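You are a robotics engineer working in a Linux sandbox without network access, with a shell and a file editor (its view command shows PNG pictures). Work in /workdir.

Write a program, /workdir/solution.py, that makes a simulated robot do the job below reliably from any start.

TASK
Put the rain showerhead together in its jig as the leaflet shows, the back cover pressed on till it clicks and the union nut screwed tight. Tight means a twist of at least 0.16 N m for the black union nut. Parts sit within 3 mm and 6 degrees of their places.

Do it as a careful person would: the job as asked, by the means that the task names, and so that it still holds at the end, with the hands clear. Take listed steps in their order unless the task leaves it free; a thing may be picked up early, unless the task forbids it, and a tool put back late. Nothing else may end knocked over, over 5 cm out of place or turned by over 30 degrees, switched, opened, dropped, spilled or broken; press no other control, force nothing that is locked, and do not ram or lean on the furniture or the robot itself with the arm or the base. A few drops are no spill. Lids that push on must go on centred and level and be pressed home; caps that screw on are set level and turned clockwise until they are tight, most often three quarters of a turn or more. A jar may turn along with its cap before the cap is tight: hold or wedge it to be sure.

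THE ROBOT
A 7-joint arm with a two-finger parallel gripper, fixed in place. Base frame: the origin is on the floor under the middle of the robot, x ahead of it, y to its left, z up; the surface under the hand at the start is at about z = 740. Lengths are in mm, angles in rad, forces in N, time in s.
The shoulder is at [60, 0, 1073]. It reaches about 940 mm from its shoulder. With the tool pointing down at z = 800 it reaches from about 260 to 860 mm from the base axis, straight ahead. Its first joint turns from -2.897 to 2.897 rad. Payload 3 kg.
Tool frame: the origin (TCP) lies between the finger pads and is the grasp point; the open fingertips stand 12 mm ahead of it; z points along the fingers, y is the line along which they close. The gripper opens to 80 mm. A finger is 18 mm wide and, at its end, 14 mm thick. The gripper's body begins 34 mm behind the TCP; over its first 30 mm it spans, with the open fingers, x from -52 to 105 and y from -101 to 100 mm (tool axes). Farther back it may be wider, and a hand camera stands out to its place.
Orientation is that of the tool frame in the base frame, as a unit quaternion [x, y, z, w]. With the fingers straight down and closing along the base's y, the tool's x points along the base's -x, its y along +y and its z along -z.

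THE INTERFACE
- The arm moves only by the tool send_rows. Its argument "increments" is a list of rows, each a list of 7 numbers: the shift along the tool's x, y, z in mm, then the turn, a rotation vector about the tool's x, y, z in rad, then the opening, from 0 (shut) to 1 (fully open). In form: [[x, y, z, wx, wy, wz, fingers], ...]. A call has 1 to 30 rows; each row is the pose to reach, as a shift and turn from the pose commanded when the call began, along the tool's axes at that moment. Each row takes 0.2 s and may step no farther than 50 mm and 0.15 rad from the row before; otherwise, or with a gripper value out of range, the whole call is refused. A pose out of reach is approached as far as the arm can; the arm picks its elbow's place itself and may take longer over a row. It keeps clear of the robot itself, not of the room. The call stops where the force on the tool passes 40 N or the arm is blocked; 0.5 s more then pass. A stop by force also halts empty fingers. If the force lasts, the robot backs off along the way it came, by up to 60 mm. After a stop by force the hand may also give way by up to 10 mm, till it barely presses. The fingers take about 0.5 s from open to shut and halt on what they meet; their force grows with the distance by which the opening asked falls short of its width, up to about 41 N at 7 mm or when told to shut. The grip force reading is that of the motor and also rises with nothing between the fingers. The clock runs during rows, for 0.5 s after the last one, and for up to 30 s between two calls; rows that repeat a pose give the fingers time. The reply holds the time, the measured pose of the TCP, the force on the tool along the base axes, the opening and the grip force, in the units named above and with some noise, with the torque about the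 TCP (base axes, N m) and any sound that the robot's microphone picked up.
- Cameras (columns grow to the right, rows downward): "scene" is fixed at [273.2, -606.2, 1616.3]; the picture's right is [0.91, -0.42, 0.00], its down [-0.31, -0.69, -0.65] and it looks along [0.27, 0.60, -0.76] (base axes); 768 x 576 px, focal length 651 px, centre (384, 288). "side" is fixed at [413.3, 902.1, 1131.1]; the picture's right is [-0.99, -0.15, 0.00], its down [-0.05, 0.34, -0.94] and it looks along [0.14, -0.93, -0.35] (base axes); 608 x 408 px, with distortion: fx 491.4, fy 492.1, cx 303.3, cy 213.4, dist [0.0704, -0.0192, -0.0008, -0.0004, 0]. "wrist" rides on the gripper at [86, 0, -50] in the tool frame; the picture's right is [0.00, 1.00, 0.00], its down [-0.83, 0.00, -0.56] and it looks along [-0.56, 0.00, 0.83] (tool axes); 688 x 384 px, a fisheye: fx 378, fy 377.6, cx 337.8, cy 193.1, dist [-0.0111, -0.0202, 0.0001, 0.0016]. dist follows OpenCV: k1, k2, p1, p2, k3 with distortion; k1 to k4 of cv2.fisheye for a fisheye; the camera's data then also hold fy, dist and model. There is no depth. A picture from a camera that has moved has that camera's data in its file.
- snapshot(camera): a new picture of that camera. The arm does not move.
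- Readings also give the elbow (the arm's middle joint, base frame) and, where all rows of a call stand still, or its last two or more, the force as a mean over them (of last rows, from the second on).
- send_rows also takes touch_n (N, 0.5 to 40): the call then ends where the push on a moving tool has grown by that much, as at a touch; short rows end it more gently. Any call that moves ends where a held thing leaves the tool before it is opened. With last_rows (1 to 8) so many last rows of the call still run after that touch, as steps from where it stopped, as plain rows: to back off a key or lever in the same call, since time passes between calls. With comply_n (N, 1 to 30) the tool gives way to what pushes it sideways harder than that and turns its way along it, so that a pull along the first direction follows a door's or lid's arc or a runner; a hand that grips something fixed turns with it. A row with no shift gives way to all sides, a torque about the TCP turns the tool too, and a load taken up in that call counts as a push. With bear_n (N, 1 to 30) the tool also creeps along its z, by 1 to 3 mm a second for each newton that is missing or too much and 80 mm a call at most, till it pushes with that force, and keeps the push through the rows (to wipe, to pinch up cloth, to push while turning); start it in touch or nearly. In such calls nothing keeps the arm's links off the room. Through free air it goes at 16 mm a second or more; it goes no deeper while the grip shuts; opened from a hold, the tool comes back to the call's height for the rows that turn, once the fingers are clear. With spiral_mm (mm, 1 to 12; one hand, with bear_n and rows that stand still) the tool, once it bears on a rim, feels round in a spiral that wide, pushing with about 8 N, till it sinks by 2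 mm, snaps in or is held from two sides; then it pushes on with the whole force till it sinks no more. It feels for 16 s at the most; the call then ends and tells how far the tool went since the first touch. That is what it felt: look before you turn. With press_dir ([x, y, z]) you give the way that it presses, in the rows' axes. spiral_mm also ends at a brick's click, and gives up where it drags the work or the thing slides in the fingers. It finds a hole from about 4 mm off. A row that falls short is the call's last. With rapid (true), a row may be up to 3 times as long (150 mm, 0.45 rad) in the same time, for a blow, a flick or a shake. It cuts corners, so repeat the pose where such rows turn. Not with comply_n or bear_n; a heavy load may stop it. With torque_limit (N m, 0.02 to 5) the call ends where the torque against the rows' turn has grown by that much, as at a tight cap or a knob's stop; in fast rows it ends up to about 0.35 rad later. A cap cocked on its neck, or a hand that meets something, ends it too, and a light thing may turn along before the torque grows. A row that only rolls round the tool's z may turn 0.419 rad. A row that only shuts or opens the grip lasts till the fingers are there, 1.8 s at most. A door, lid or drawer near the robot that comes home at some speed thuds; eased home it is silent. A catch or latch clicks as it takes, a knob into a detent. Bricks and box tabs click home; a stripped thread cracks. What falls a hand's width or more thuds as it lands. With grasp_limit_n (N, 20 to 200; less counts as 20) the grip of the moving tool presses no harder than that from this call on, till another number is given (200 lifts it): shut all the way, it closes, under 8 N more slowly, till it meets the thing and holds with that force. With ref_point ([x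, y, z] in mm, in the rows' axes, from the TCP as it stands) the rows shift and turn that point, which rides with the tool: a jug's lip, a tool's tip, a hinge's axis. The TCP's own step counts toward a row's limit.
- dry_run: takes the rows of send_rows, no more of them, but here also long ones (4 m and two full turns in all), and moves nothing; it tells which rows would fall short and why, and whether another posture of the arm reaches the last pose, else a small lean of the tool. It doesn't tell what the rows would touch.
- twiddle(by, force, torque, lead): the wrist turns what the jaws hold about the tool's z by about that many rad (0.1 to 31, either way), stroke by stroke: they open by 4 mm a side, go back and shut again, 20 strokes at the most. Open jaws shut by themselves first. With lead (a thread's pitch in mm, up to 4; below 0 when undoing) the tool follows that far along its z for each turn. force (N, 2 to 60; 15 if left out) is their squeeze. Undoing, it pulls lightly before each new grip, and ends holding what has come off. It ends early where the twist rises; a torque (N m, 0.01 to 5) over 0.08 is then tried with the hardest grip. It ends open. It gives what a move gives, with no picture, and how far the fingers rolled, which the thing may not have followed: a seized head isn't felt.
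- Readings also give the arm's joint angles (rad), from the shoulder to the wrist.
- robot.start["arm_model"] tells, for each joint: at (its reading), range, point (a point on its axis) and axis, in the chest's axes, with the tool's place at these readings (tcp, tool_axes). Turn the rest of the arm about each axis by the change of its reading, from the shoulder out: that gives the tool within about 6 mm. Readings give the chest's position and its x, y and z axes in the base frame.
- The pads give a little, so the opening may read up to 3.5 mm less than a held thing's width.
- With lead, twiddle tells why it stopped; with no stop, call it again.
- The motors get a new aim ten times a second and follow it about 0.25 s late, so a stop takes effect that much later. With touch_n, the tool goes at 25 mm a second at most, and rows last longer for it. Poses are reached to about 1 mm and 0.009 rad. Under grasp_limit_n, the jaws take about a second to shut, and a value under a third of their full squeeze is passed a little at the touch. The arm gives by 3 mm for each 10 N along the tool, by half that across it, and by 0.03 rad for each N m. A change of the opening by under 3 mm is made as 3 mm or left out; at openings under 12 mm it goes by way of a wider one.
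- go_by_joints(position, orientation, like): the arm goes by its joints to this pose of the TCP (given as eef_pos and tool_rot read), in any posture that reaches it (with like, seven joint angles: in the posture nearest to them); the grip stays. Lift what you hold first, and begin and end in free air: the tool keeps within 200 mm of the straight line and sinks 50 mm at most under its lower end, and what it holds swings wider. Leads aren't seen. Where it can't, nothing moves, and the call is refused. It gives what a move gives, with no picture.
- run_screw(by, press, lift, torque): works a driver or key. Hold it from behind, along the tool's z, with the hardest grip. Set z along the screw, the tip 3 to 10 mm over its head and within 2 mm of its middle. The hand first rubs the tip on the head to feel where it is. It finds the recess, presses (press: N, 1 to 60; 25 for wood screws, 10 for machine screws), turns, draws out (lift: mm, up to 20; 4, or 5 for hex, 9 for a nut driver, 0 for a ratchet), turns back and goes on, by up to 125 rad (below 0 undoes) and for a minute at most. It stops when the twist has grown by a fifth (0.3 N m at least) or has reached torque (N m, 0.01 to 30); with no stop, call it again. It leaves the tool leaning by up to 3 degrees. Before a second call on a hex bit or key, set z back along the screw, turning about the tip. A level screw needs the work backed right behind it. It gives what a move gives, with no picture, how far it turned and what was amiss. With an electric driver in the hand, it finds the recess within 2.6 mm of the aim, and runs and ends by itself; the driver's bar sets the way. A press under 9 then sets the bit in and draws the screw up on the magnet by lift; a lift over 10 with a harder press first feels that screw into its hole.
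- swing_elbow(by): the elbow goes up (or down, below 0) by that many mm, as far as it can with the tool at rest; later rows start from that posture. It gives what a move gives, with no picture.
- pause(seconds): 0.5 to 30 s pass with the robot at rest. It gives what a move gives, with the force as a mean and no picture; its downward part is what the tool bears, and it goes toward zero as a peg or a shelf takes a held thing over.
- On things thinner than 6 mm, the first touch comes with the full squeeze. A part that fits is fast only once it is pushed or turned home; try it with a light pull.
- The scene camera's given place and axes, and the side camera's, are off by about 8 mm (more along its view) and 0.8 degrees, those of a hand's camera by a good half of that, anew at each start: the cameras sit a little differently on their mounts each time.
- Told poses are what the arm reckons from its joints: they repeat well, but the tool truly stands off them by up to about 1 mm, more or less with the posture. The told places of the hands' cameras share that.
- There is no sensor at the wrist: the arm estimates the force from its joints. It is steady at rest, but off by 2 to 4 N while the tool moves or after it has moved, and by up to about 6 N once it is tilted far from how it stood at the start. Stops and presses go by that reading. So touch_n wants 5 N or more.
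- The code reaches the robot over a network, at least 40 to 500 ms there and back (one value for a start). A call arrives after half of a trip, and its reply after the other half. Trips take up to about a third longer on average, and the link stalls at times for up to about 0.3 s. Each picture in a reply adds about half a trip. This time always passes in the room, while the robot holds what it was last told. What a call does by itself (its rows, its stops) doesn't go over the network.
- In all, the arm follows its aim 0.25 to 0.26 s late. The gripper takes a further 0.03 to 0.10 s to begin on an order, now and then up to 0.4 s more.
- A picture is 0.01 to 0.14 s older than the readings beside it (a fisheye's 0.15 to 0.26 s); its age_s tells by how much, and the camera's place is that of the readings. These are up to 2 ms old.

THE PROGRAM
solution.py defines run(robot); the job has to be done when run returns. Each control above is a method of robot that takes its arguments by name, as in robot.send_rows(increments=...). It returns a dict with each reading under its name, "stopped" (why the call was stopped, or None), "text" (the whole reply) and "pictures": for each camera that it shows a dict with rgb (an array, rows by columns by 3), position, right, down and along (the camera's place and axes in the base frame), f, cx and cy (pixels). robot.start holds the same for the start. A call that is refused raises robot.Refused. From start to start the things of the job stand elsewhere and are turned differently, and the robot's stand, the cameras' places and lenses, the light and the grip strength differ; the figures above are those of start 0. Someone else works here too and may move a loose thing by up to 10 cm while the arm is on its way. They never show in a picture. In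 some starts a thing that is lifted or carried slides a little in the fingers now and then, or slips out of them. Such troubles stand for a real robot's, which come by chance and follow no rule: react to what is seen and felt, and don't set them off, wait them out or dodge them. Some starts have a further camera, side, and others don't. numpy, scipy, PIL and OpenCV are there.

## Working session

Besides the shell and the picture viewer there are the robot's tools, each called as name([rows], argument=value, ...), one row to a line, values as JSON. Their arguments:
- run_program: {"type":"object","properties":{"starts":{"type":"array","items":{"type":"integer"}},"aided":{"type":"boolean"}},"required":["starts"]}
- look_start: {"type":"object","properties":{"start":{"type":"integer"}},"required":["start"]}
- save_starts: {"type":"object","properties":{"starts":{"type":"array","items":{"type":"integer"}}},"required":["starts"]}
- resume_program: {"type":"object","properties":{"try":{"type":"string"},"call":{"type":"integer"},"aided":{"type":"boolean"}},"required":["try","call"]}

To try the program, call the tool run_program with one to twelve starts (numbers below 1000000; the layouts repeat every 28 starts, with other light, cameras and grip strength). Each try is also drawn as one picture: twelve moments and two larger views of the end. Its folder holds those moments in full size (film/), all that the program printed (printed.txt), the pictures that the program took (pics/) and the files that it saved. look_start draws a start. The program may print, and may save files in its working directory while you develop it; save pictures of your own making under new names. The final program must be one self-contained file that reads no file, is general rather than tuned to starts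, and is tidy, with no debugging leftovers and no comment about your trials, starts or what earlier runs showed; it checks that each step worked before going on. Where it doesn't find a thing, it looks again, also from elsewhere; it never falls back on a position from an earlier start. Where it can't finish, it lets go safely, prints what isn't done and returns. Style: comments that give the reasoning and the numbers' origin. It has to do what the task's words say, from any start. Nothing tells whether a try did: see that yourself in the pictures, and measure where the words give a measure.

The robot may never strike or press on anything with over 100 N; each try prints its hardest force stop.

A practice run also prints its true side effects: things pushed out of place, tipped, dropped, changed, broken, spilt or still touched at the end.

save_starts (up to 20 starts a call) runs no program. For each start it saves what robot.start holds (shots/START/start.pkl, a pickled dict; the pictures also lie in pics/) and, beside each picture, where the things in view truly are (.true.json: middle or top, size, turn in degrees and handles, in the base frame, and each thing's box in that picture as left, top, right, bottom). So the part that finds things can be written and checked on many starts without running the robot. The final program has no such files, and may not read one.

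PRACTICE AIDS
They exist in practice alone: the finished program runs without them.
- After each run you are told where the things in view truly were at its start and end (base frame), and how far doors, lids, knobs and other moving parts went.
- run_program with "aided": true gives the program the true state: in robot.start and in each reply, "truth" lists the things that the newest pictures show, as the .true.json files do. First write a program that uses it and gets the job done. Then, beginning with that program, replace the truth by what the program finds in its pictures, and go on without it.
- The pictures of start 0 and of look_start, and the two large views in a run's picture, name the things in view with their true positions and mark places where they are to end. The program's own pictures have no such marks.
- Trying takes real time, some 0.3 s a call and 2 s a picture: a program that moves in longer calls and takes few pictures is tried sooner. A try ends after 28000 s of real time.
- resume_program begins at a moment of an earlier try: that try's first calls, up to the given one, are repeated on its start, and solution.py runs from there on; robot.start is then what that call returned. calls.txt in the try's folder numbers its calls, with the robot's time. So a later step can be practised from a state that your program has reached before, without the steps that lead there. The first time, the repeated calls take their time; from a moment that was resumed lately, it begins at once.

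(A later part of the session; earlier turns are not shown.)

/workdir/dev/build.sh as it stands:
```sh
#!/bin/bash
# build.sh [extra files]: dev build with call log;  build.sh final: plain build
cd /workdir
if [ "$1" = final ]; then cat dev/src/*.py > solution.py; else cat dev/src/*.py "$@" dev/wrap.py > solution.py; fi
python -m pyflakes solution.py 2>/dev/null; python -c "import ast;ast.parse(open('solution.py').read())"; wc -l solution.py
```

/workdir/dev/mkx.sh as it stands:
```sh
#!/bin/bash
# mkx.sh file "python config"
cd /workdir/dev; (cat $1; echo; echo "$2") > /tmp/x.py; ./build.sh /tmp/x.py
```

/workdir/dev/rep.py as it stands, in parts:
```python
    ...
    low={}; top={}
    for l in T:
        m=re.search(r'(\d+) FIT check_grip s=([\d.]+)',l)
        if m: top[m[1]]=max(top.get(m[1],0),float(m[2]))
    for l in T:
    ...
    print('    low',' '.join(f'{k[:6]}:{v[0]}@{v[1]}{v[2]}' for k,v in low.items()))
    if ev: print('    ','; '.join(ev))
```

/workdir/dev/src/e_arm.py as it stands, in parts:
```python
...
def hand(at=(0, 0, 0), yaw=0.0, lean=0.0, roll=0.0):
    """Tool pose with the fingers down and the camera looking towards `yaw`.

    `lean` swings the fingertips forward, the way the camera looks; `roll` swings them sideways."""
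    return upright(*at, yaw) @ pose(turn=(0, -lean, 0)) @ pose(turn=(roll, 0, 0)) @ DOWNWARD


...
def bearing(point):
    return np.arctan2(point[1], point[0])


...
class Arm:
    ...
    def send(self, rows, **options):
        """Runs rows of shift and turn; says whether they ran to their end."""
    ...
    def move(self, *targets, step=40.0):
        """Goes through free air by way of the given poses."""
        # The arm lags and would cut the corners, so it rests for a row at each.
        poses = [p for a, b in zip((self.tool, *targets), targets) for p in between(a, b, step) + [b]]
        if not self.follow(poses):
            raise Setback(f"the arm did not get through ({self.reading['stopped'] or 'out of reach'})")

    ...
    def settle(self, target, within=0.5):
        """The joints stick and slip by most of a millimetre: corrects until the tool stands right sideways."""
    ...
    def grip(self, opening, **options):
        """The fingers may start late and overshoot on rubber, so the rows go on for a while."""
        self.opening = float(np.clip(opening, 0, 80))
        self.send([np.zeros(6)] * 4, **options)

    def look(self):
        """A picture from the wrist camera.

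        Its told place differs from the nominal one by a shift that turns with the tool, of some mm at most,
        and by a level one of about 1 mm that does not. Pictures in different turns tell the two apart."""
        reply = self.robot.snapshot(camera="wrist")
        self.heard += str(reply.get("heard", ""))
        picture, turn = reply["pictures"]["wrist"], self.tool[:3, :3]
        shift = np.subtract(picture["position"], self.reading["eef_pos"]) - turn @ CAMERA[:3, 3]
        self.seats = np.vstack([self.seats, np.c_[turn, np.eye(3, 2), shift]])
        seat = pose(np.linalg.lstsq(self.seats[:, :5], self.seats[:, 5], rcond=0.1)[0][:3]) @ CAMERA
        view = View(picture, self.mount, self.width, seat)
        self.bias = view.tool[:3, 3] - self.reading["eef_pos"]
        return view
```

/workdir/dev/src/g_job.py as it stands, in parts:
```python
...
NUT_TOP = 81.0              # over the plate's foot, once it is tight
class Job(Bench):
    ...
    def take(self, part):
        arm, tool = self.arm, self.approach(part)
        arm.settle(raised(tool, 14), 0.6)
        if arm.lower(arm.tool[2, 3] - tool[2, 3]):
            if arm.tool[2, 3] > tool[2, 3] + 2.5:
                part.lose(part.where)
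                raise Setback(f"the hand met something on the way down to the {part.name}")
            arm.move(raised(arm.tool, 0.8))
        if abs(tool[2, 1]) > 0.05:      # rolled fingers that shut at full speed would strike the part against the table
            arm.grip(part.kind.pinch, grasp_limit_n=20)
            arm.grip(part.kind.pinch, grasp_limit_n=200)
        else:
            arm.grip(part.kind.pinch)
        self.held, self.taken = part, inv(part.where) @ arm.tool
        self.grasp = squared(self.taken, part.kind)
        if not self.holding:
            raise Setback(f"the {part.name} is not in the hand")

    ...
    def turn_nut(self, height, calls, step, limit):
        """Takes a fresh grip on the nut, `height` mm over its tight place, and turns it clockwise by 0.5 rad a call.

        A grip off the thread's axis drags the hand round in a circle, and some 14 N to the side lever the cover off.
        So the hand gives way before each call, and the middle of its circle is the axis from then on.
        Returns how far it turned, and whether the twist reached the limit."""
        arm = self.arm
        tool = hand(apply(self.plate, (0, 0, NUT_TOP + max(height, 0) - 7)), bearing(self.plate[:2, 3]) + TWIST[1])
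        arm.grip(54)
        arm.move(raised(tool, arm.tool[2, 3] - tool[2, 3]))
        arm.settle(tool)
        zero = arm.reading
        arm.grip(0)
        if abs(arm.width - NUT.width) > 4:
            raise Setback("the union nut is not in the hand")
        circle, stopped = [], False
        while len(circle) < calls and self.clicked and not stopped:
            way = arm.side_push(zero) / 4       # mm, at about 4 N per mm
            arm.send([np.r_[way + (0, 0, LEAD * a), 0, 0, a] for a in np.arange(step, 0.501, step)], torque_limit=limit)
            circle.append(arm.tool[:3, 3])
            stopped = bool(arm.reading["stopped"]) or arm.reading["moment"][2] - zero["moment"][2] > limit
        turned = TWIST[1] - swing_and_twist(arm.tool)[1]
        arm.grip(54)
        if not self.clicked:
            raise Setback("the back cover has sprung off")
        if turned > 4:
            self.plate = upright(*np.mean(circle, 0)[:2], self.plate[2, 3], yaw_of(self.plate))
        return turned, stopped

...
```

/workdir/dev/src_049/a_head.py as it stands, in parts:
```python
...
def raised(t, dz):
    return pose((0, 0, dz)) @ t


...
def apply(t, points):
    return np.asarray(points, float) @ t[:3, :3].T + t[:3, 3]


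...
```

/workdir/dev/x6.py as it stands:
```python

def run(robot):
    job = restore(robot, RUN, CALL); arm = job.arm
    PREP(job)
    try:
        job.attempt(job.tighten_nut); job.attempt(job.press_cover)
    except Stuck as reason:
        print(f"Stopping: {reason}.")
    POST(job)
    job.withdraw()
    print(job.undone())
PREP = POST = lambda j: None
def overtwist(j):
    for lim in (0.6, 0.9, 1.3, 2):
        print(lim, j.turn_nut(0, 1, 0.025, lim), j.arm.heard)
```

```bash
cd /workdir/dev; python - <<'E'
s=open('rep.py').read()
s=s.replace("""    if ev: print(""","""    for l in T:
        if 'passed its limit' in l: print('    FORCE',l[:170])
    if ev: print(""")
open('rep.py','w').write(s)
E
python rep.py 053; grep -B6 -A6 "passed its limit" /workdir/runs/053_start56/dev.txt | cut -c1-170; grep -m5 "check_grip" /workdir/runs/053_start39/dev.txt /workdir/runs/053_start49/dev.txt -h | cut -c1-200
```

```text
053_start39 F (6, 208) click [26] spirals [] nut ['-1.1', '-1.1', '-0.7'] [(315, 5), (322, 20)] j3 1.15 heard [] gbj 1
    low follow:0.51@198chrome check_:0.6@59grey measur:0.62@170 inspec:0.45@228black
053_start44 F (6, 283) click [23] spirals [] nut ['-0.3', '-0.5', '-0.4'] [(347, 3), (352, 9)] j3 1.73 heard [] gbj 1
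    low follow:0.48@222chrome check_:0.82@82grey measur:0.61@216 inspec:0.54@254black
     34 slide_clear blue strip 3; 110 slide_clear spreader; 171 SETBACK in take: the flow limiter is not in the hand; 171 recover; 173 track_down flow limiter; 175 examine flow limiter
053_start48 F (8, 196) click [24] spirals [] nut ['-0.1', '-0.2', '0.2'] [(321, 4), (352, 3), (367, 3), (375, 5)] j3 0.95 heard [] gbj 1
    low follow:0.53@215chrome check_:0.76@110white measur:0.57@93 inspec:0.6@262black
     205 SETBACK in put: the arm did not get through (stopped in row 9: the; 205 recover; 207 track_down ball joint; 209 examine ball joint; 221 SETBACK in put: the arm did not get through (stopped in row 4: the; 221 recover; 223 track_down ball joint; 225 examine ball joint
053_start49 F (6, 263) click [25] spirals [] nut ['-0.6', '-0.2', '0.3'] [(321, 3), (337, 5), (343, 3)] j3 0.77 heard [] gbj 1
    low follow:0.52@208chrome check_:0.62@66grey measur:0.58@99 inspec:0.61@239black
     34 slide_clear blue strip 3
053_start55 F (6, 313) click [25] spirals [] nut ['-0.6', '-0.9', '-1.5'] [(322, 3), (328, 3)] j3 1.22 heard [] gbj 1
    low follow:0.72@195chrome check_:0.8@40blue measur:0.55@93 inspec:0.56@227black
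053_start56 F (7, 338) click [28] spirals [] nut ['-0.1', '-0.3', '0.2'] [(246, 4), (278, 3), (306, 5), (343, 5), (350, 3)] j3 0.81 heard [] gbj 1
    low follow:0.05@210black check_:0.64@72grey measur:0.66@187 inspec:0.45@232black
    FORCE    158 t=288 grip<take<install n=4  p=[417.7, -190.3, 757.5] F=[2.6, 0.5, -0.3] Mz=0.03 w=18.0/48.4  STOP stopped in row 1: the force on the tool passed its limit at 40 N
     210 track_down union nut; 212 examine union nut
  152 FIT follow_up s=0.90 d=[0.4 0.7 -0.2 -0.0 -0.0 0.0] est [416.8, -189.4, 745.8] true green [417.0, -190.0, 746.0] 107.0 0 [740.0, 752.0]
   153 t=283 move<travel<look_from n=7  p=[417.2, -189.8, 791.4] F=[1.8, -1.5, 1.0] Mz=-0.06 w=31.9/0.1   
  154 FIT follow_up s=1.00 d=[0.3 -0.3 0.1 0.0 -0.0 0.0] est [417.1, -189.7, 745.8] true green [417.0, -190.0, 746.0] 107.0 0 [740.0, 752.0]
   155 t=284 move<settle<take n=2  p=[417.5, -191.5, 770.5] F=[1.4, 0.2, 1.3] Mz=-0.07 w=31.9/0.0   
   156 t=285 move<settle<take n=2  p=[418.0, -190.5, 770.6] F=[0.9, 0.0, 1.6] Mz=0.04 w=31.9/0.0   
   157 t=287 lower<take<install n=7 {'touch_n': 7.0} p=[417.9, -190.4, 757.1] F=[1.5, 0.7, 0.8] Mz=0.07 w=31.9/0.2   
   158 t=288 grip<take<install n=4  p=[417.7, -190.3, 757.5] F=[2.6, 0.5, -0.3] Mz=0.03 w=18.0/48.4  STOP stopped in row 1: the force on the tool passed its limit at 40 N
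158 put flow limiter
   159 t=293 move<travel<put n=20  p=[572.0, -56.9, 822.2] F=[0.5, -1.3, -1.4] Mz=-0.11 w=18.0/47.8   
   160 t=296 move<travel<put n=11  p=[643.2, 4.2, 855.1] F=[2.0, -0.4, -0.4] Mz=-0.19 w=18.0/48.3   
  161 FIT check_grip s=1.00 d=[-0.3 0.1 -0.0 0.0 -0.2 -0.0] est [642.4, 4.8, 843.5] true green [643.0, 4.0, 844.0] 136.0 0 [838.0, 850.0]
  161 FIT check_grip s=1.00 d=[-0.3 0.1 3.0 0.0 -0.3 0.0] est [642.4, 4.9, 843.5] true green [643.0, 4.0, 844.0] 136.0 0 [838.0, 850.0]
  161 FIT check_grip s=1.00 d=[-0.6 0.1 0.1 0.0 -0.0 0.0] est [642.2, 4.7, 843.7] true green [643.0, 4.0, 844.0] 136.0 0 [838.0, 850.0]
  40 FIT check_grip s=0.82 d=[-0.6 -0.1 -0.1 0.0 0.6 -0.1] est [579.6, -144.0, 789.2] true grey [580.0, -144.0, 789.0] 90.0 0 [781.0, 797.0]
  40 FIT check_grip s=0.83 d=[-0.6 -0.3 -0.1 -0.0 0.7 -0.4] est [579.6, -144.0, 789.1] true grey [580.0, -144.0, 789.0] 90.0 0 [781.0, 797.0]
  40 FIT check_grip s=0.84 d=[-0.6 -0.1 2.7 0.0 0.8 -0.1] est [579.6, -144.0, 788.9] true grey [580.0, -144.0, 789.0] 90.0 0 [781.0, 797.0]
  40 FIT check_grip s=0.85 d=[-0.7 -0.1 -0.7 0.1 1.2 -0.2] est [579.6, -144.0, 788.5] true grey [580.0, -144.0, 789.0] 90.0 0 [781.0, 797.0]
  59 FIT check_grip s=0.59 d=[-0.1 -0.0 -0.1 0.5 0.4 -0.3] est [706.6, -143.8, 790.7] true grey [707.0, -144.0, 790.0] 90.0 0 [782.0, 798.0]
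  49 FIT check_grip s=0.91 d=[0.1 -0.4 0.1 -2.7 0.6 0.4] est [619.6, -91.8, 789.5] true blue [620.0, -93.0, 790.0] -90.0 5 [781.0, 798.0]
  49 FIT check_grip s=0.92 d=[-0.0 3.7 0.7 8.1 0.4 -0.1] est [620.1, -91.9, 790.0] true blue [620.0, -93.0, 790.0] -90.0 5 [781.0, 798.0]
  49 FIT check_grip s=0.91 d=[0.1 -0.4 3.2 -2.7 0.5 0.4] est [619.6, -91.8, 789.6] true blue [620.0, -93.0, 790.0] -90.0 5 [781.0, 798.0]
  49 FIT check_grip s=0.91 d=[0.1 -0.5 0.2 -3.5 0.6 0.3] est [619.6, -91.8, 789.6] true blue [620.0, -93.0, 790.0] -90.0 5 [781.0, 798.0]
  66 FIT check_grip s=0.62 d=[0.0 0.0 0.2 -0.0 0.2 -0.1] est [580.5, -93.2, 790.1] true grey [581.0, -94.0, 789.0] -90.0 0 [782.0, 797.0]
```

```bash
cd /workdir/dev; python - <<'E'
def rep(a,b):
    global s
    assert s.count(a)==1,a
    s=s.replace(a,b)
s=open('src/e_arm.py').read()
rep("""    def look(self):
""","""    def clasp(self, opening=0.0):
        \"\"\"Fingers that shut at full speed strike with 40 N, so they meet the part gently and only then squeeze.\"\"\"
        self.grip(opening, grasp_limit_n=20)
        self.grip(opening, grasp_limit_n=200)

    def look(self):
""")
open('src/e_arm.py','w').write(s)
s=open('src/g_job.py').read()
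rep("""        if abs(tool[2, 1]) > 0.05:      # rolled fingers that shut at full speed would strike the part against the table
            arm.grip(part.kind.pinch, grasp_limit_n=20)
            arm.grip(part.kind.pinch, grasp_limit_n=200)
        else:
            arm.grip(part.kind.pinch)
""","""        arm.clasp(part.kind.pinch)
""")
rep("""        zero = arm.reading
        arm.grip(0)
""","""        zero = arm.reading
        arm.clasp()
""")
rep("""stopped = bool(arm.reading["stopped"]) or""","""stopped = "torque" in str(arm.reading["stopped"]) or""")
open('src/g_job.py','w').write(s)
E
cat >> x6.py <<'E'
def undo(j):
    arm = j.arm
    tool = hand(apply(j.plate, (0, 0, NUT_TOP - 7)), bearing(j.plate[:2, 3]) + 1)
    arm.grip(54); arm.move(raised(tool, arm.tool[2, 3] - tool[2, 3])); arm.settle(tool); arm.clasp()
    out = [arm.reading['moment'][2]]
    for k in range(24):
        arm.send([np.r_[0, 0, 0, 0, 0, -0.03]] * 2); out.append(arm.reading['moment'][2])
    print('undo', out); arm.grip(54)
E
./mkx.sh x6.py 'RUN="049_start55"; CALL=223; POST=undo'
```

```text
1696 solution.py
```

resume_program(try="049_start55", call=223, aided=true)

```text
start 55: the program ran to its end; ended at 762 s after 147 calls; force stops 0; side effects: none; picture: runs/054_start55/film.png
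truly, at the start (base frame, mm): grey nozzle strip middle [456.0, -81.0, 747.0], turned 53.0 degrees; blue nozzle strip middle [726.0, 264.0, 747.0], turned -39.0 degrees; blue nozzle strip middle [586.0, 127.0, 747.0], turned -87.0 degrees; grey nozzle strip middle [713.0, 96.0, 747.0], turned -3.0 degrees; white water spreader middle [434.0, 142.0, 745.0], turned -2.0 degrees; green flow limiter middle [596.0, -233.0, 746.0], turned -176.0 degrees; red strainer washer middle [619.0, -334.0, 745.0], turned -104.0 degrees; chrome ball joint middle [652.0, -277.0, 762.0], turned -59.0 degrees; shower back cover middle [834.0, -381.0, 766.0], turned -61.0 degrees; black union nut middle [494.0, -333.0, 754.0], turned 124.0 degrees; shower face plate middle [643.0, -94.0, 764.0], turned -90.0 degrees
truly, at the end (base frame, mm): chrome ball joint middle [643.0, -94.0, 830.0], turned -45.0 degrees; shower back cover middle [643.0, -94.0, 788.0], turned 0.0 degrees; black union nut middle [643.0, -94.0, 818.0], turned -166.0 degrees; shower face plate middle [643.0, -94.0, 764.0], turned -90.0 degrees; showerhead leaflet middle [938.0, -5.0, 873.0], turned -88.0 degrees
undo [0.1, -0.22, -0.2, -0.19, -0.15, -0.17, -0.17, -0.16, -0.12, -0.11, -0.11, -0.05, 0.02, 0.05, 0.09, 0.06, 0.05, 0.05, 0.07, 0.09, 0.14, 0.19, 0.19, 0.21, 0.16]
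[]
```

```bash
cd /workdir/dev; ./build.sh
```

```text
1671 solution.py
```

run_program(starts=[57,58,59,60,61,62,63,64,65,66], aided=true)

```text
start 57: the program ran to its end; ended at 708 s after 375 calls; force stops 0; side effects: none; picture: runs/055_start57/film.png
truly, at the start (base frame, mm): grey nozzle strip middle [470.0, 409.0, 747.0], turned 67.0 degrees; blue nozzle strip middle [653.0, 433.0, 747.0], turned -92.0 degrees; blue nozzle strip middle [572.0, 418.0, 747.0], turned -97.0 degrees; grey nozzle strip middle [731.0, 403.0, 747.0], turned 80.0 degrees; white water spreader middle [630.0, 592.0, 745.0], turned 59.0 degrees; green flow limiter middle [652.0, 15.0, 746.0], turned 162.0 degrees; red strainer washer middle [588.0, 39.0, 745.0], turned -140.0 degrees; chrome ball joint middle [578.0, -14.0, 762.0], turned 90.0 degrees; shower back cover middle [850.0, -47.0, 766.0], turned -78.0 degrees; black union nut middle [470.0, 198.0, 754.0], turned -174.0 degrees; shower face plate middle [643.0, 206.0, 764.0], turned -90.0 degrees
truly, at the end (base frame, mm): grey nozzle strip middle [580.0, 206.0, 761.0], turned 90.0 degrees; blue nozzle strip middle [619.0, 206.0, 761.0], turned -90.0 degrees; blue nozzle strip middle [667.0, 206.0, 761.0], turned -90.0 degrees; grey nozzle strip middle [706.0, 206.0, 761.0], turned 90.0 degrees; white water spreader middle [643.0, 206.0, 774.0], turned 90.0 degrees; green flow limiter middle [643.0, 206.0, 792.0], turned 163.0 degrees; red strainer washer middle [643.0, 206.0, 803.0], turned -154.0 degrees; chrome ball joint middle [643.0, 206.0, 830.0], turned 121.0 degrees; shower back cover middle [643.0, 206.0, 788.0], turned -90.0 degrees; black union nut middle [643.0, 206.0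, 817.0], turned -174.0 degrees; shower face plate middle [643.0, 206.0, 764.0], turned -90.0 degrees; showerhead leaflet middle [903.0, 351.0, 873.0], turned -92.0 degrees
Setback: the arm did not get through (stopped in row 4: the held thing left the tool; the commanded pose is now the measured one).
The showerhead is together and its nut is tight.

start 58: the program ran to its end; ended at 656 s after 369 calls; force stops 0; side effects: none; picture: runs/055_start58/film.png
truly, at the start (base frame, mm): grey nozzle strip middle [421.0, 250.0, 747.0], turned 90.0 degrees; blue nozzle strip middle [687.0, 124.0, 747.0], turned -94.0 degrees; blue nozzle strip middle [557.0, 106.0, 747.0], turned 64.0 degrees; grey nozzle strip middle [778.0, -8.0, 747.0], turned 93.0 degrees; white water spreader middle [548.0, 328.0, 745.0], turned 134.0 degrees; green flow limiter middle [853.0, -277.0, 746.0], turned -74.0 degrees; red strainer washer middle [454.0, -274.0, 745.0], turned 30.0 degrees; chrome ball joint middle [493.0, -405.0, 762.0], turned 132.0 degrees; shower back cover middle [683.0, -301.0, 766.0], turned -177.0 degrees; black union nut middle [478.0, -152.0, 754.0], turned -159.0 degrees; shower face plate middle [643.0, -94.0, 764.0], turned -90.0 degrees; showerhead leaflet middle [931.0, 41.0, 873.0], turned -84.0 degrees
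truly, at the end (base frame, mm): grey nozzle strip middle [706.0, -94.0, 761.0], turned 90.0 degrees; blue nozzle strip middle [667.0, -94.0, 761.0], turned -90.0 degrees; blue nozzle strip middle [619.0, -94.0, 761.0], turned 90.0 degrees; grey nozzle strip middle [580.0, -94.0, 761.0], turned 90.0 degrees; white water spreader middle [643.0, -94.0, 774.0], turned 90.0 degrees; green flow limiter middle [643.0, -94.0, 792.0], turned -64.0 degrees; red strainer washer middle [643.0, -93.0, 803.0], turned 58.0 degrees; chrome ball joint middle [643.0, -94.0, 830.0], turned 159.0 degrees; shower back cover middle [643.0, -94.0, 788.0], turned -180.0 degrees; black union nut middle [643.0, -94.0, 817.0], turned -144.0 degrees; shower face plate middle [643.0, -94.0, 764.0], turned -90.0 degrees; showerhead leaflet middle [931.0, 41.0, 873.0], turned -84.0 degrees
Setback: the arm did not get through (stopped in row 4: the held thing left the tool; the commanded pose is now the measured one).
The showerhead is together and its nut is tight.

start 59: the program ran to its end; ended at 644 s after 348 calls; force stops 0; side effects: none; picture: runs/055_start59/film.png
truly, at the start (base frame, mm): grey nozzle strip middle [383.0, 139.0, 747.0], turned 100.0 degrees; blue nozzle strip middle [452.0, -36.0, 747.0], turned 94.0 degrees; blue nozzle strip middle [666.0, 104.0, 747.0], turned -90.0 degrees; grey nozzle strip middle [716.0, 116.0, 747.0], turned -86.0 degrees; white water spreader middle [627.0, 317.0, 745.0], turned -132.0 degrees; green flow limiter middle [487.0, -193.0, 746.0], turned -129.0 degrees; red strainer washer middle [527.0, -405.0, 745.0], turned -70.0 degrees; chrome ball joint middle [767.0, -526.0, 762.0], turned 114.0 degrees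; shower back cover middle [661.0, -384.0, 766.0], turned -11.0 degrees; black union nut middle [631.0, -566.0, 754.0], turned -18.0 degrees
truly, at the end (base frame, mm): grey nozzle strip middle [706.0, -144.0, 761.0], turned 90.0 degrees; blue nozzle strip middle [619.0, -144.0, 761.0], turned 90.0 degrees; blue nozzle strip middle [667.0, -144.0, 761.0], turned -90.0 degrees; grey nozzle strip middle [580.0, -144.0, 761.0], turned -90.0 degrees; white water spreader middle [643.0, -144.0, 774.0], turned 90.0 degrees; green flow limiter middle [643.0, -144.0, 792.0], turned -115.0 degrees; red strainer washer middle [643.0, -144.0, 803.0], turned -40.0 degrees; chrome ball joint middle [643.0, -144.0, 830.0], turned 157.0 degrees; shower back cover middle [643.0, -144.0, 788.0], turned 0.0 degrees; black union nut middle [643.0, -144.0, 817.0], turned 43.0 degrees; shower face plate middle [643.0, -144.0, 764.0], turned -90.0 degrees; showerhead leaflet middle [905.0, -17.0, 873.0], turned -83.0 degrees
The showerhead is together and its nut is tight.

start 60: the program ran to its end; ended at 655 s after 339 calls; force stops 0; side effects: none; picture: runs/055_start60/film.png
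truly, at the start (base frame, mm): grey nozzle strip middle [477.0, 308.0, 747.0], turned 11.0 degrees; blue nozzle strip middle [664.0, 359.0, 747.0], turned -81.0 degrees; blue nozzle strip middle [595.0, 331.0, 747.0], turned -89.0 degrees; grey nozzle strip middle [754.0, 339.0, 747.0], turned -73.0 degrees; white water spreader middle [555.0, 511.0, 745.0], turned 4.0 degrees; green flow limiter middle [537.0, -168.0, 746.0], turned 103.0 degrees; red strainer washer middle [633.0, -70.0, 745.0], turned 42.0 degrees; chrome ball joint middle [445.0, 137.0, 762.0], turned -77.0 degrees; shower back cover middle [892.0, -150.0, 766.0], turned 149.0 degrees; black union nut middle [467.0, -9.0, 754.0], turned -78.0 degrees; shower face plate middle [643.0, 106.0, 764.0], turned -90.0 degrees
truly, at the end (base frame, mm): grey nozzle strip middle [706.0, 106.0, 761.0], turned 89.0 degrees; blue nozzle strip middle [619.0, 106.0, 761.0], turned -90.0 degrees; blue nozzle strip middle [667.0, 106.0, 761.0], turned -90.0 degrees; grey nozzle strip middle [580.0, 106.0, 761.0], turned 90.0 degrees; white water spreader middle [643.0, 106.0, 774.0], turned -90.0 degrees; green flow limiter middle [643.0, 106.0, 792.0], turned 133.0 degrees; red strainer washer middle [644.0, 106.0, 803.0], turned 12.0 degrees; chrome ball joint middle [643.0, 106.0, 830.0], turned -89.0 degrees; shower back cover middle [643.0, 106.0, 788.0], turned 180.0 degrees; black union nut middle [643.0, 106.0, 817.0], turned -62.0 degrees; shower face plate middle [643.0, 106.0, 764.0], turned -90.0 degrees; showerhead leaflet middle [938.0, 254.0, 873.0], turned -80.0 degrees
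The showerhead is together and its nut is tight.

start 61: the program ran to its end; ended at 639 s after 350 calls; force stops 0; side effects: none; picture: runs/055_start61/film.png
truly, at the start (base frame, mm): grey nozzle strip middle [313.0, 597.0, 747.0], turned -127.0 degrees; blue nozzle strip middle [241.0, 436.0, 747.0], turned 48.0 degrees; blue nozzle strip middle [431.0, 610.0, 747.0], turned 45.0 degrees; grey nozzle strip middle [362.0, 723.0, 747.0], turned -50.0 degrees; white water spreader middle [201.0, 705.0, 745.0], turned 33.0 degrees; green flow limiter middle [358.0, 431.0, 746.0], turned -140.0 degrees; red strainer washer middle [478.0, 229.0, 745.0], turned -43.0 degrees; chrome ball joint middle [696.0, 138.0, 762.0], turned -153.0 degrees; shower back cover middle [713.0, 299.0, 766.0], turned 45.0 degrees; black union nut middle [677.0, 495.0, 754.0], turned -14.0 degrees; shower face plate middle [486.0, 494.0, 764.0], turned -45.0 degrees
truly, at the end (base frame, mm): grey nozzle strip middle [531.0, 539.0, 761.0], turned -45.0 degrees; blue nozzle strip middle [503.0, 511.0, 761.0], turned 135.0 degrees; blue nozzle strip middle [469.0, 477.0, 761.0], turned 135.0 degrees; grey nozzle strip middle [441.0, 450.0, 761.0], turned -45.0 degrees; white water spreader middle [486.0, 495.0, 774.0], turned -45.0 degrees; green flow limiter middle [485.0, 495.0, 792.0], turned -112.0 degrees; red strainer washer middle [486.0, 494.0, 803.0], turned -4.0 degrees; chrome ball joint middle [486.0, 494.0, 830.0], turned -109.0 degrees; shower back cover middle [486.0, 494.0, 788.0], turned 45.0 degrees; black union nut middle [486.0, 494.0, 817.0], turned 23.0 degrees; shower face plate middle [486.0, 494.0, 764.0], turned -45.0 degrees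; showerhead leaflet middle [642.0, 766.0, 873.0], turned -39.0 degrees
The showerhead is together and its nut is tight.

start 62: the program ran to its end; ended at 622 s after 346 calls; force stops 0; side effects: none; picture: runs/055_start62/film.png
truly, at the start (base frame, mm): grey nozzle strip middle [475.0, 231.0, 747.0], turned -101.0 degrees; blue nozzle strip middle [669.0, 367.0, 747.0], turned -87.0 degrees; blue nozzle strip middle [602.0, 390.0, 747.0], turned -93.0 degrees; grey nozzle strip middle [784.0, 435.0, 747.0], turned -91.0 degrees; white water spreader middle [475.0, 547.0, 745.0], turned -94.0 degrees; green flow limiter middle [540.0, -30.0, 746.0], turned 66.0 degrees; red strainer washer middle [775.0, -269.0, 745.0], turned 154.0 degrees; chrome ball joint middle [549.0, -269.0, 762.0], turned -92.0 degrees; shower back cover middle [691.0, -129.0, 767.0], turned -87.0 degrees; black union nut middle [539.0, -117.0, 754.0], turned -3.0 degrees
truly, at the end (base frame, mm): grey nozzle strip middle [706.0, 106.0, 761.0], turned -90.0 degrees; blue nozzle strip middle [667.0, 106.0, 761.0], turned -90.0 degrees; blue nozzle strip middle [619.0, 106.0, 761.0], turned -90.0 degrees; grey nozzle strip middle [580.0, 106.0, 761.0], turned -90.0 degrees; white water spreader middle [643.0, 106.0, 774.0], turned -90.0 degrees; green flow limiter middle [642.0, 106.0, 792.0], turned 19.0 degrees; chrome ball joint middle [643.0, 106.0, 830.0], turned -62.0 degrees; shower back cover middle [643.0, 106.0, 788.0], turned -90.0 degrees; black union nut middle [643.0, 106.0, 817.0], turned 12.0 degrees; shower face plate middle [643.0, 106.0, 764.0], turned -90.0 degrees; showerhead leaflet middle [956.0, 201.0, 873.0], turned -90.0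 degrees
The showerhead is together and its nut is tight.

start 63: the program ran to its end; ended at 741 s after 398 calls; force stops 0; side effects: none; picture: runs/055_start63/film.png
truly, at the start (base frame, mm): grey nozzle strip middle [411.0, 269.0, 747.0], turned 98.0 degrees; blue nozzle strip middle [661.0, 262.0, 747.0], turned 83.0 degrees; blue nozzle strip middle [567.0, 228.0, 747.0], turned -79.0 degrees; grey nozzle strip middle [736.0, 397.0, 747.0], turned 164.0 degrees; white water spreader middle [437.0, 94.0, 745.0], turned -38.0 degrees; green flow limiter middle [674.0, 133.0, 746.0], turned -21.0 degrees; red strainer washer middle [794.0, -101.0, 745.0], turned 124.0 degrees; chrome ball joint middle [652.0, -183.0, 762.0], turned 17.0 degrees; shower back cover middle [732.0, -313.0, 767.0], turned -94.0 degrees; black union nut middle [532.0, -234.0, 754.0], turned -172.0 degrees; shower face plate middle [643.0, -44.0, 764.0], turned -90.0 degrees
truly, at the end (base frame, mm): grey nozzle strip middle [706.0, -45.0, 761.0], turned 90.0 degrees; blue nozzle strip middle [667.0, -44.0, 761.0], turned 90.0 degrees; blue nozzle strip middle [619.0, -44.0, 761.0], turned -90.0 degrees; grey nozzle strip middle [580.0, -44.0, 761.0], turned -90.0 degrees; white water spreader middle [643.0, -44.0, 774.0], turned -91.0 degrees; green flow limiter middle [644.0, -44.0, 792.0], turned -73.0 degrees; red strainer washer middle [643.0, -45.0, 803.0], turned 124.0 degrees; chrome ball joint middle [643.0, -44.0, 830.0], turned -1.0 degrees; shower back cover middle [643.0, -44.0, 788.0], turned 180.0 degrees; black union nut middle [643.0, -44.0, 817.0], turned -154.0 degrees; shower face plate middle [643.0, -44.0, 764.0], turned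 -90.0 degrees; showerhead leaflet middle [962.0, 24.0, 873.0], turned -92.0 degrees
Setback: the arm did not get through (stopped in row 9: the held thing left the tool; the commanded pose is now the measured one).
Setback: the arm did not get through (stopped in row 4: the held thing left the tool; the commanded pose is now the measured one).
Setback: the arm did not get through (stopped in row 4: the held thing left the tool; the commanded pose is now the measured one).
The showerhead is together and its nut is tight.

start 64: the program ran to its end; ended at 728 s after 348 calls; force stops 0; side effects: none; picture: runs/055_start64/film.png
truly, at the start (base frame, mm): grey nozzle strip middle [449.0, 217.0, 747.0], turned -151.0 degrees; blue nozzle strip middle [443.0, -77.0, 747.0], turned 118.0 degrees; blue nozzle strip middle [602.0, 135.0, 747.0], turned -85.0 degrees; grey nozzle strip middle [711.0, 163.0, 747.0], turned 140.0 degrees; white water spreader middle [652.0, 317.0, 745.0], turned 116.0 degrees; green flow limiter middle [527.0, 61.0, 746.0], turned 75.0 degrees; red strainer washer middle [484.0, -204.0, 745.0], turned -58.0 degrees; chrome ball joint middle [689.0, -220.0, 762.0], turned -83.0 degrees; shower back cover middle [648.0, -420.0, 766.0], turned 130.0 degrees; black union nut middle [369.0, -273.0, 754.0], turned -176.0 degrees; shower face plate middle [643.0, -94.0, 764.0], turned -90.0 degrees
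truly, at the end (base frame, mm): grey nozzle strip middle [706.0, -94.0, 761.0], turned -90.0 degrees; blue nozzle strip middle [619.0, -94.0, 761.0], turned -90.0 degrees; blue nozzle strip middle [667.0, -94.0, 761.0], turned -90.0 degrees; grey nozzle strip middle [580.0, -94.0, 761.0], turned -90.0 degrees; white water spreader middle [643.0, -94.0, 774.0], turned 90.0 degrees; green flow limiter middle [643.0, -94.0, 792.0], turned 104.0 degrees; red strainer washer middle [643.0, -94.0, 803.0], turned -37.0 degrees; chrome ball joint middle [643.0, -94.0, 830.0], turned -126.0 degrees; shower back cover middle [643.0, -94.0, 788.0], turned -180.0 degrees; black union nut middle [643.0, -94.0, 817.0], turned -146.0 degrees; shower face plate middle [643.0, -94.0, 764.0], turned -90.0 degrees; showerhead leaflet middle [945.0, -32.0, 873.0], turned -91.0 degrees
The showerhead is together and its nut is tight.

start 65: the program ran to its end; ended at 806 s after 365 calls; force stops 0; side effects: none; picture: runs/055_start65/film.png
truly, at the start (base frame, mm): grey nozzle strip middle [212.0, 490.0, 747.0], turned 174.0 degrees; blue nozzle strip middle [262.0, 733.0, 747.0], turned 30.0 degrees; blue nozzle strip middle [349.0, 563.0, 747.0], turned -66.0 degrees; grey nozzle strip middle [396.0, 355.0, 747.0], turned 109.0 degrees; white water spreader middle [288.0, 671.0, 745.0], turned -45.0 degrees; green flow limiter middle [641.0, 198.0, 746.0], turned -10.0 degrees; red strainer washer middle [496.0, 167.0, 745.0], turned -52.0 degrees; chrome ball joint middle [674.0, 146.0, 762.0], turned 1.0 degrees; shower back cover middle [823.0, 294.0, 767.0], turned -67.0 degrees; black union nut middle [519.0, 246.0, 754.0], turned -142.0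 degrees
truly, at the end (base frame, mm): grey nozzle strip middle [601.0, 468.0, 761.0], turned 135.0 degrees; blue nozzle strip middle [540.0, 407.0, 761.0], turned 135.0 degrees; blue nozzle strip middle [573.0, 441.0, 761.0], turned -45.0 degrees; grey nozzle strip middle [512.0, 379.0, 761.0], turned 135.0 degrees; white water spreader middle [556.0, 424.0, 774.0], turned -45.0 degrees; green flow limiter middle [556.0, 424.0, 792.0], turned -24.0 degrees; red strainer washer middle [556.0, 423.0, 803.0], turned -37.0 degrees; chrome ball joint middle [556.0, 424.0, 830.0], turned 36.0 degrees; shower back cover middle [557.0, 424.0, 788.0], turned -45.0 degrees; black union nut middle [557.0, 424.0, 817.0], turned -127.0 degrees; shower face plate middle [557.0, 424.0, 764.0], turned -45.0 degrees; showerhead leaflet middle [628.0, 678.0, 873.0], turned -39.0 degrees
The showerhead is together and its nut is tight.

start 66: the program ran to its end; ended at 852 s after 408 calls; force stops 0; side effects: none; picture: runs/055_start66/film.png
truly, at the start (base frame, mm): grey nozzle strip middle [432.0, -25.0, 747.0], turned -106.0 degrees; blue nozzle strip middle [672.0, 283.0, 747.0], turned -79.0 degrees; blue nozzle strip middle [534.0, 118.0, 747.0], turned 8.0 degrees; grey nozzle strip middle [461.0, 204.0, 747.0], turned 165.0 degrees; white water spreader middle [451.0, 337.0, 745.0], turned -70.0 degrees; green flow limiter middle [438.0, -269.0, 746.0], turned 164.0 degrees; red strainer washer middle [599.0, -168.0, 745.0], turned -101.0 degrees; chrome ball joint middle [709.0, -293.0, 762.0], turned -145.0 degrees; shower back cover middle [879.0, -294.0, 766.0], turned -84.0 degrees; black union nut middle [446.0, -172.0, 754.0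], turned -60.0 degrees; shower face plate middle [643.0, -44.0, 764.0], turned -90.0 degrees
truly, at the end (base frame, mm): grey nozzle strip middle [706.0, -44.0, 761.0], turned -90.0 degrees; blue nozzle strip middle [619.0, -43.0, 761.0], turned -90.0 degrees; blue nozzle strip middle [667.0, -44.0, 761.0], turned 90.0 degrees; grey nozzle strip middle [580.0, -44.0, 761.0], turned -90.0 degrees; white water spreader middle [643.0, -44.0, 774.0], turned 89.0 degrees; green flow limiter middle [643.0, -44.0, 792.0], turned -166.0 degrees; red strainer washer middle [644.0, -44.0, 803.0], turned -178.0 degrees; chrome ball joint middle [643.0, -44.0, 830.0], turned -130.0 degrees; shower back cover middle [643.0, -44.0, 788.0], turned -90.0 degrees; black union nut middle [643.0, -44.0, 817.0], turned -46.0 degrees; shower face plate middle [643.0, -44.0, 764.0], turned -90.0 degrees; showerhead leaflet middle [912.0, 146.0, 873.0], turned -79.0 degrees
Setback: the arm did not get through (stopped in row 16: the held thing left the tool; the commanded pose is now the measured one).
Setback: the arm did not get through (stopped in row 6: the held thing left the tool; the commanded pose is now the measured one).
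Setback: the arm did not get through (stopped in row 6: the held thing left the tool; the commanded pose is now the measured one).
Setback: the arm did not get through (stopped in row 8: the held thing left the tool; the commanded pose is now the measured one).
The showerhead is together and its nut is tight.
```

```bash
cd /workdir/dev && python rep.py 055 2>&1 | tail -80; ls /workdir; wc -l src/*.py
```

```text
055_start57 F (6, 342) click [28] spirals [] nut ['-0.0', '0.3', '-0.3'] [(324, 5), (361, 4), (369, 7)] j3 0.85 heard [] gbj 1
    low follow:0.62@221chrome check_:0.82@110grey measur:0.61@110 inspec:0.61@258black
     39 SETBACK in put: the arm did not get through (stopped in row 4: the ; 39 recover; 41 track_down grey strip 1; 43 examine grey strip 1; 118 slide_clear spreader
055_start58 F (7, 342) click [17] spirals [234] nut ['0.0', '0.0', '0.2'] [(304, 4), (357, 5), (363, 3)] j3 1.03 heard [] gbj 1
    low follow:0.58@218chrome check_:0.6@93grey measur:0.57@93 inspec:0.66@238chrome
     112 SETBACK in put: the arm did not get through (stopped in row 4: the; 112 recover; 114 track_down spreader; 116 examine spreader
055_start59 F (7, 213) click [24] spirals [] nut ['0.8', '0.9', '0.4'] [(335, 3), (342, 3)] j3 1.14 heard [] gbj 0
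    low follow:0.77@199chrome check_:0.82@209chrome measur:0.59@94 inspec:0.52@236black
055_start60 F (7, 231) click [20] spirals [] nut ['0.1', '-0.3', '0.1'] [(333, 8)] j3 1.21 heard [] gbj 1
    low follow:0.51@199chrome check_:0.83@95grey measur:0.58@95 inspec:0.39@235black
055_start61 F (5, 325) click [18] spirals [] nut ['-0.5', '0.4', '-0.1'] [(338, 3), (344, 5)] j3 1.04 heard [] gbj 0
    low follow:0.59@210chrome check_:0.72@85grey measur:0.67@183 inspec:0.58@242black
     52 slide_clear blue strip 3
055_start62 F (7, 176) click [29] spirals [] nut ['-0.0', '0.1', '0.6'] [(334, 3), (340, 4)] j3 0.96 heard [] gbj 1
    low follow:0.74@201chrome check_:0.85@95grey measur:0.59@95 inspec:0.46@236black
055_start63 F (7, 224) click [23] spirals [266] nut ['0.6', '0.7', '0.8'] [(385, 3), (392, 4)] j3 1.04 heard [] gbj 1
    low follow:0.53@252chrome check_:0.7@97grey measur:0.59@97 inspec:0.54@289black
     114 SETBACK in put: the arm did not get through (stopped in row 9: the; 114 recover; 116 track_down spreader; 118 examine spreader; 147 SETBACK in put: the arm did not get through (stopped in row 4: the; 147 recover; 149 track_down back cover; 151 examine back cover; 242 SETBACK in put: the arm did not get through (stopped in row 4: the; 242 recover; 244 track_down ball joint; 246 examine ball joint
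055_start64 F (6, 263) click [22] spirals [] nut ['-0.4', '0.2', '0.1'] [(313, 5), (333, 5), (342, 11)] j3 1.32 heard [] gbj 1
    low follow:0.64@200chrome check_:0.76@41grey measur:0.71@97 inspec:0.62@235black
055_start65 F (6, 363) click [26] spirals [130, 232] nut ['0.3', '0.6', '0.2'] [(350, 3), (359, 4)] j3 1.08 heard [] gbj 1
    low follow:0.02@70grey check_:0.81@227chrome measur:0.61@106 inspec:0.59@254black
     70 track_down grey strip 1; 72 examine grey strip 1
055_start66 F (6, 318) click [24] spirals [] nut ['0.0', '-0.2', '0.0'] [(402, 8)] j3 1.68 heard [] gbj 1
    low follow:0.6@270chrome check_:0.57@113grey measur:0.6@131 inspec:0.57@304black
     41 SETBACK in put: the arm did not get through (stopped in row 16: the; 41 recover; 43 track_down blue strip 3; 45 examine blue strip 3; 75 SETBACK in put: the arm did not get through (stopped in row 6: the ; 75 recover; 77 track_down blue strip 2; 79 examine blue strip 2; 147 SETBACK in put: the arm did not get through (stopped in row 6: the; 147 recover; 149 track_down spreader; 151 examine spreader; 182 SETBACK in put: the arm did not get through (stopped in row 8: the; 182 recover; 184 track_down back cover; 187 examine back cover
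dev
pics
runs
shots
solution.py
start0
   79 src/a_head.py
   85 src/b_shapes.py
  246 src/c_vision.py
  162 src/d_parts.py
  204 src/e_arm.py
  101 src/f_plan.py
  690 src/g_job.py
 1567 total
```

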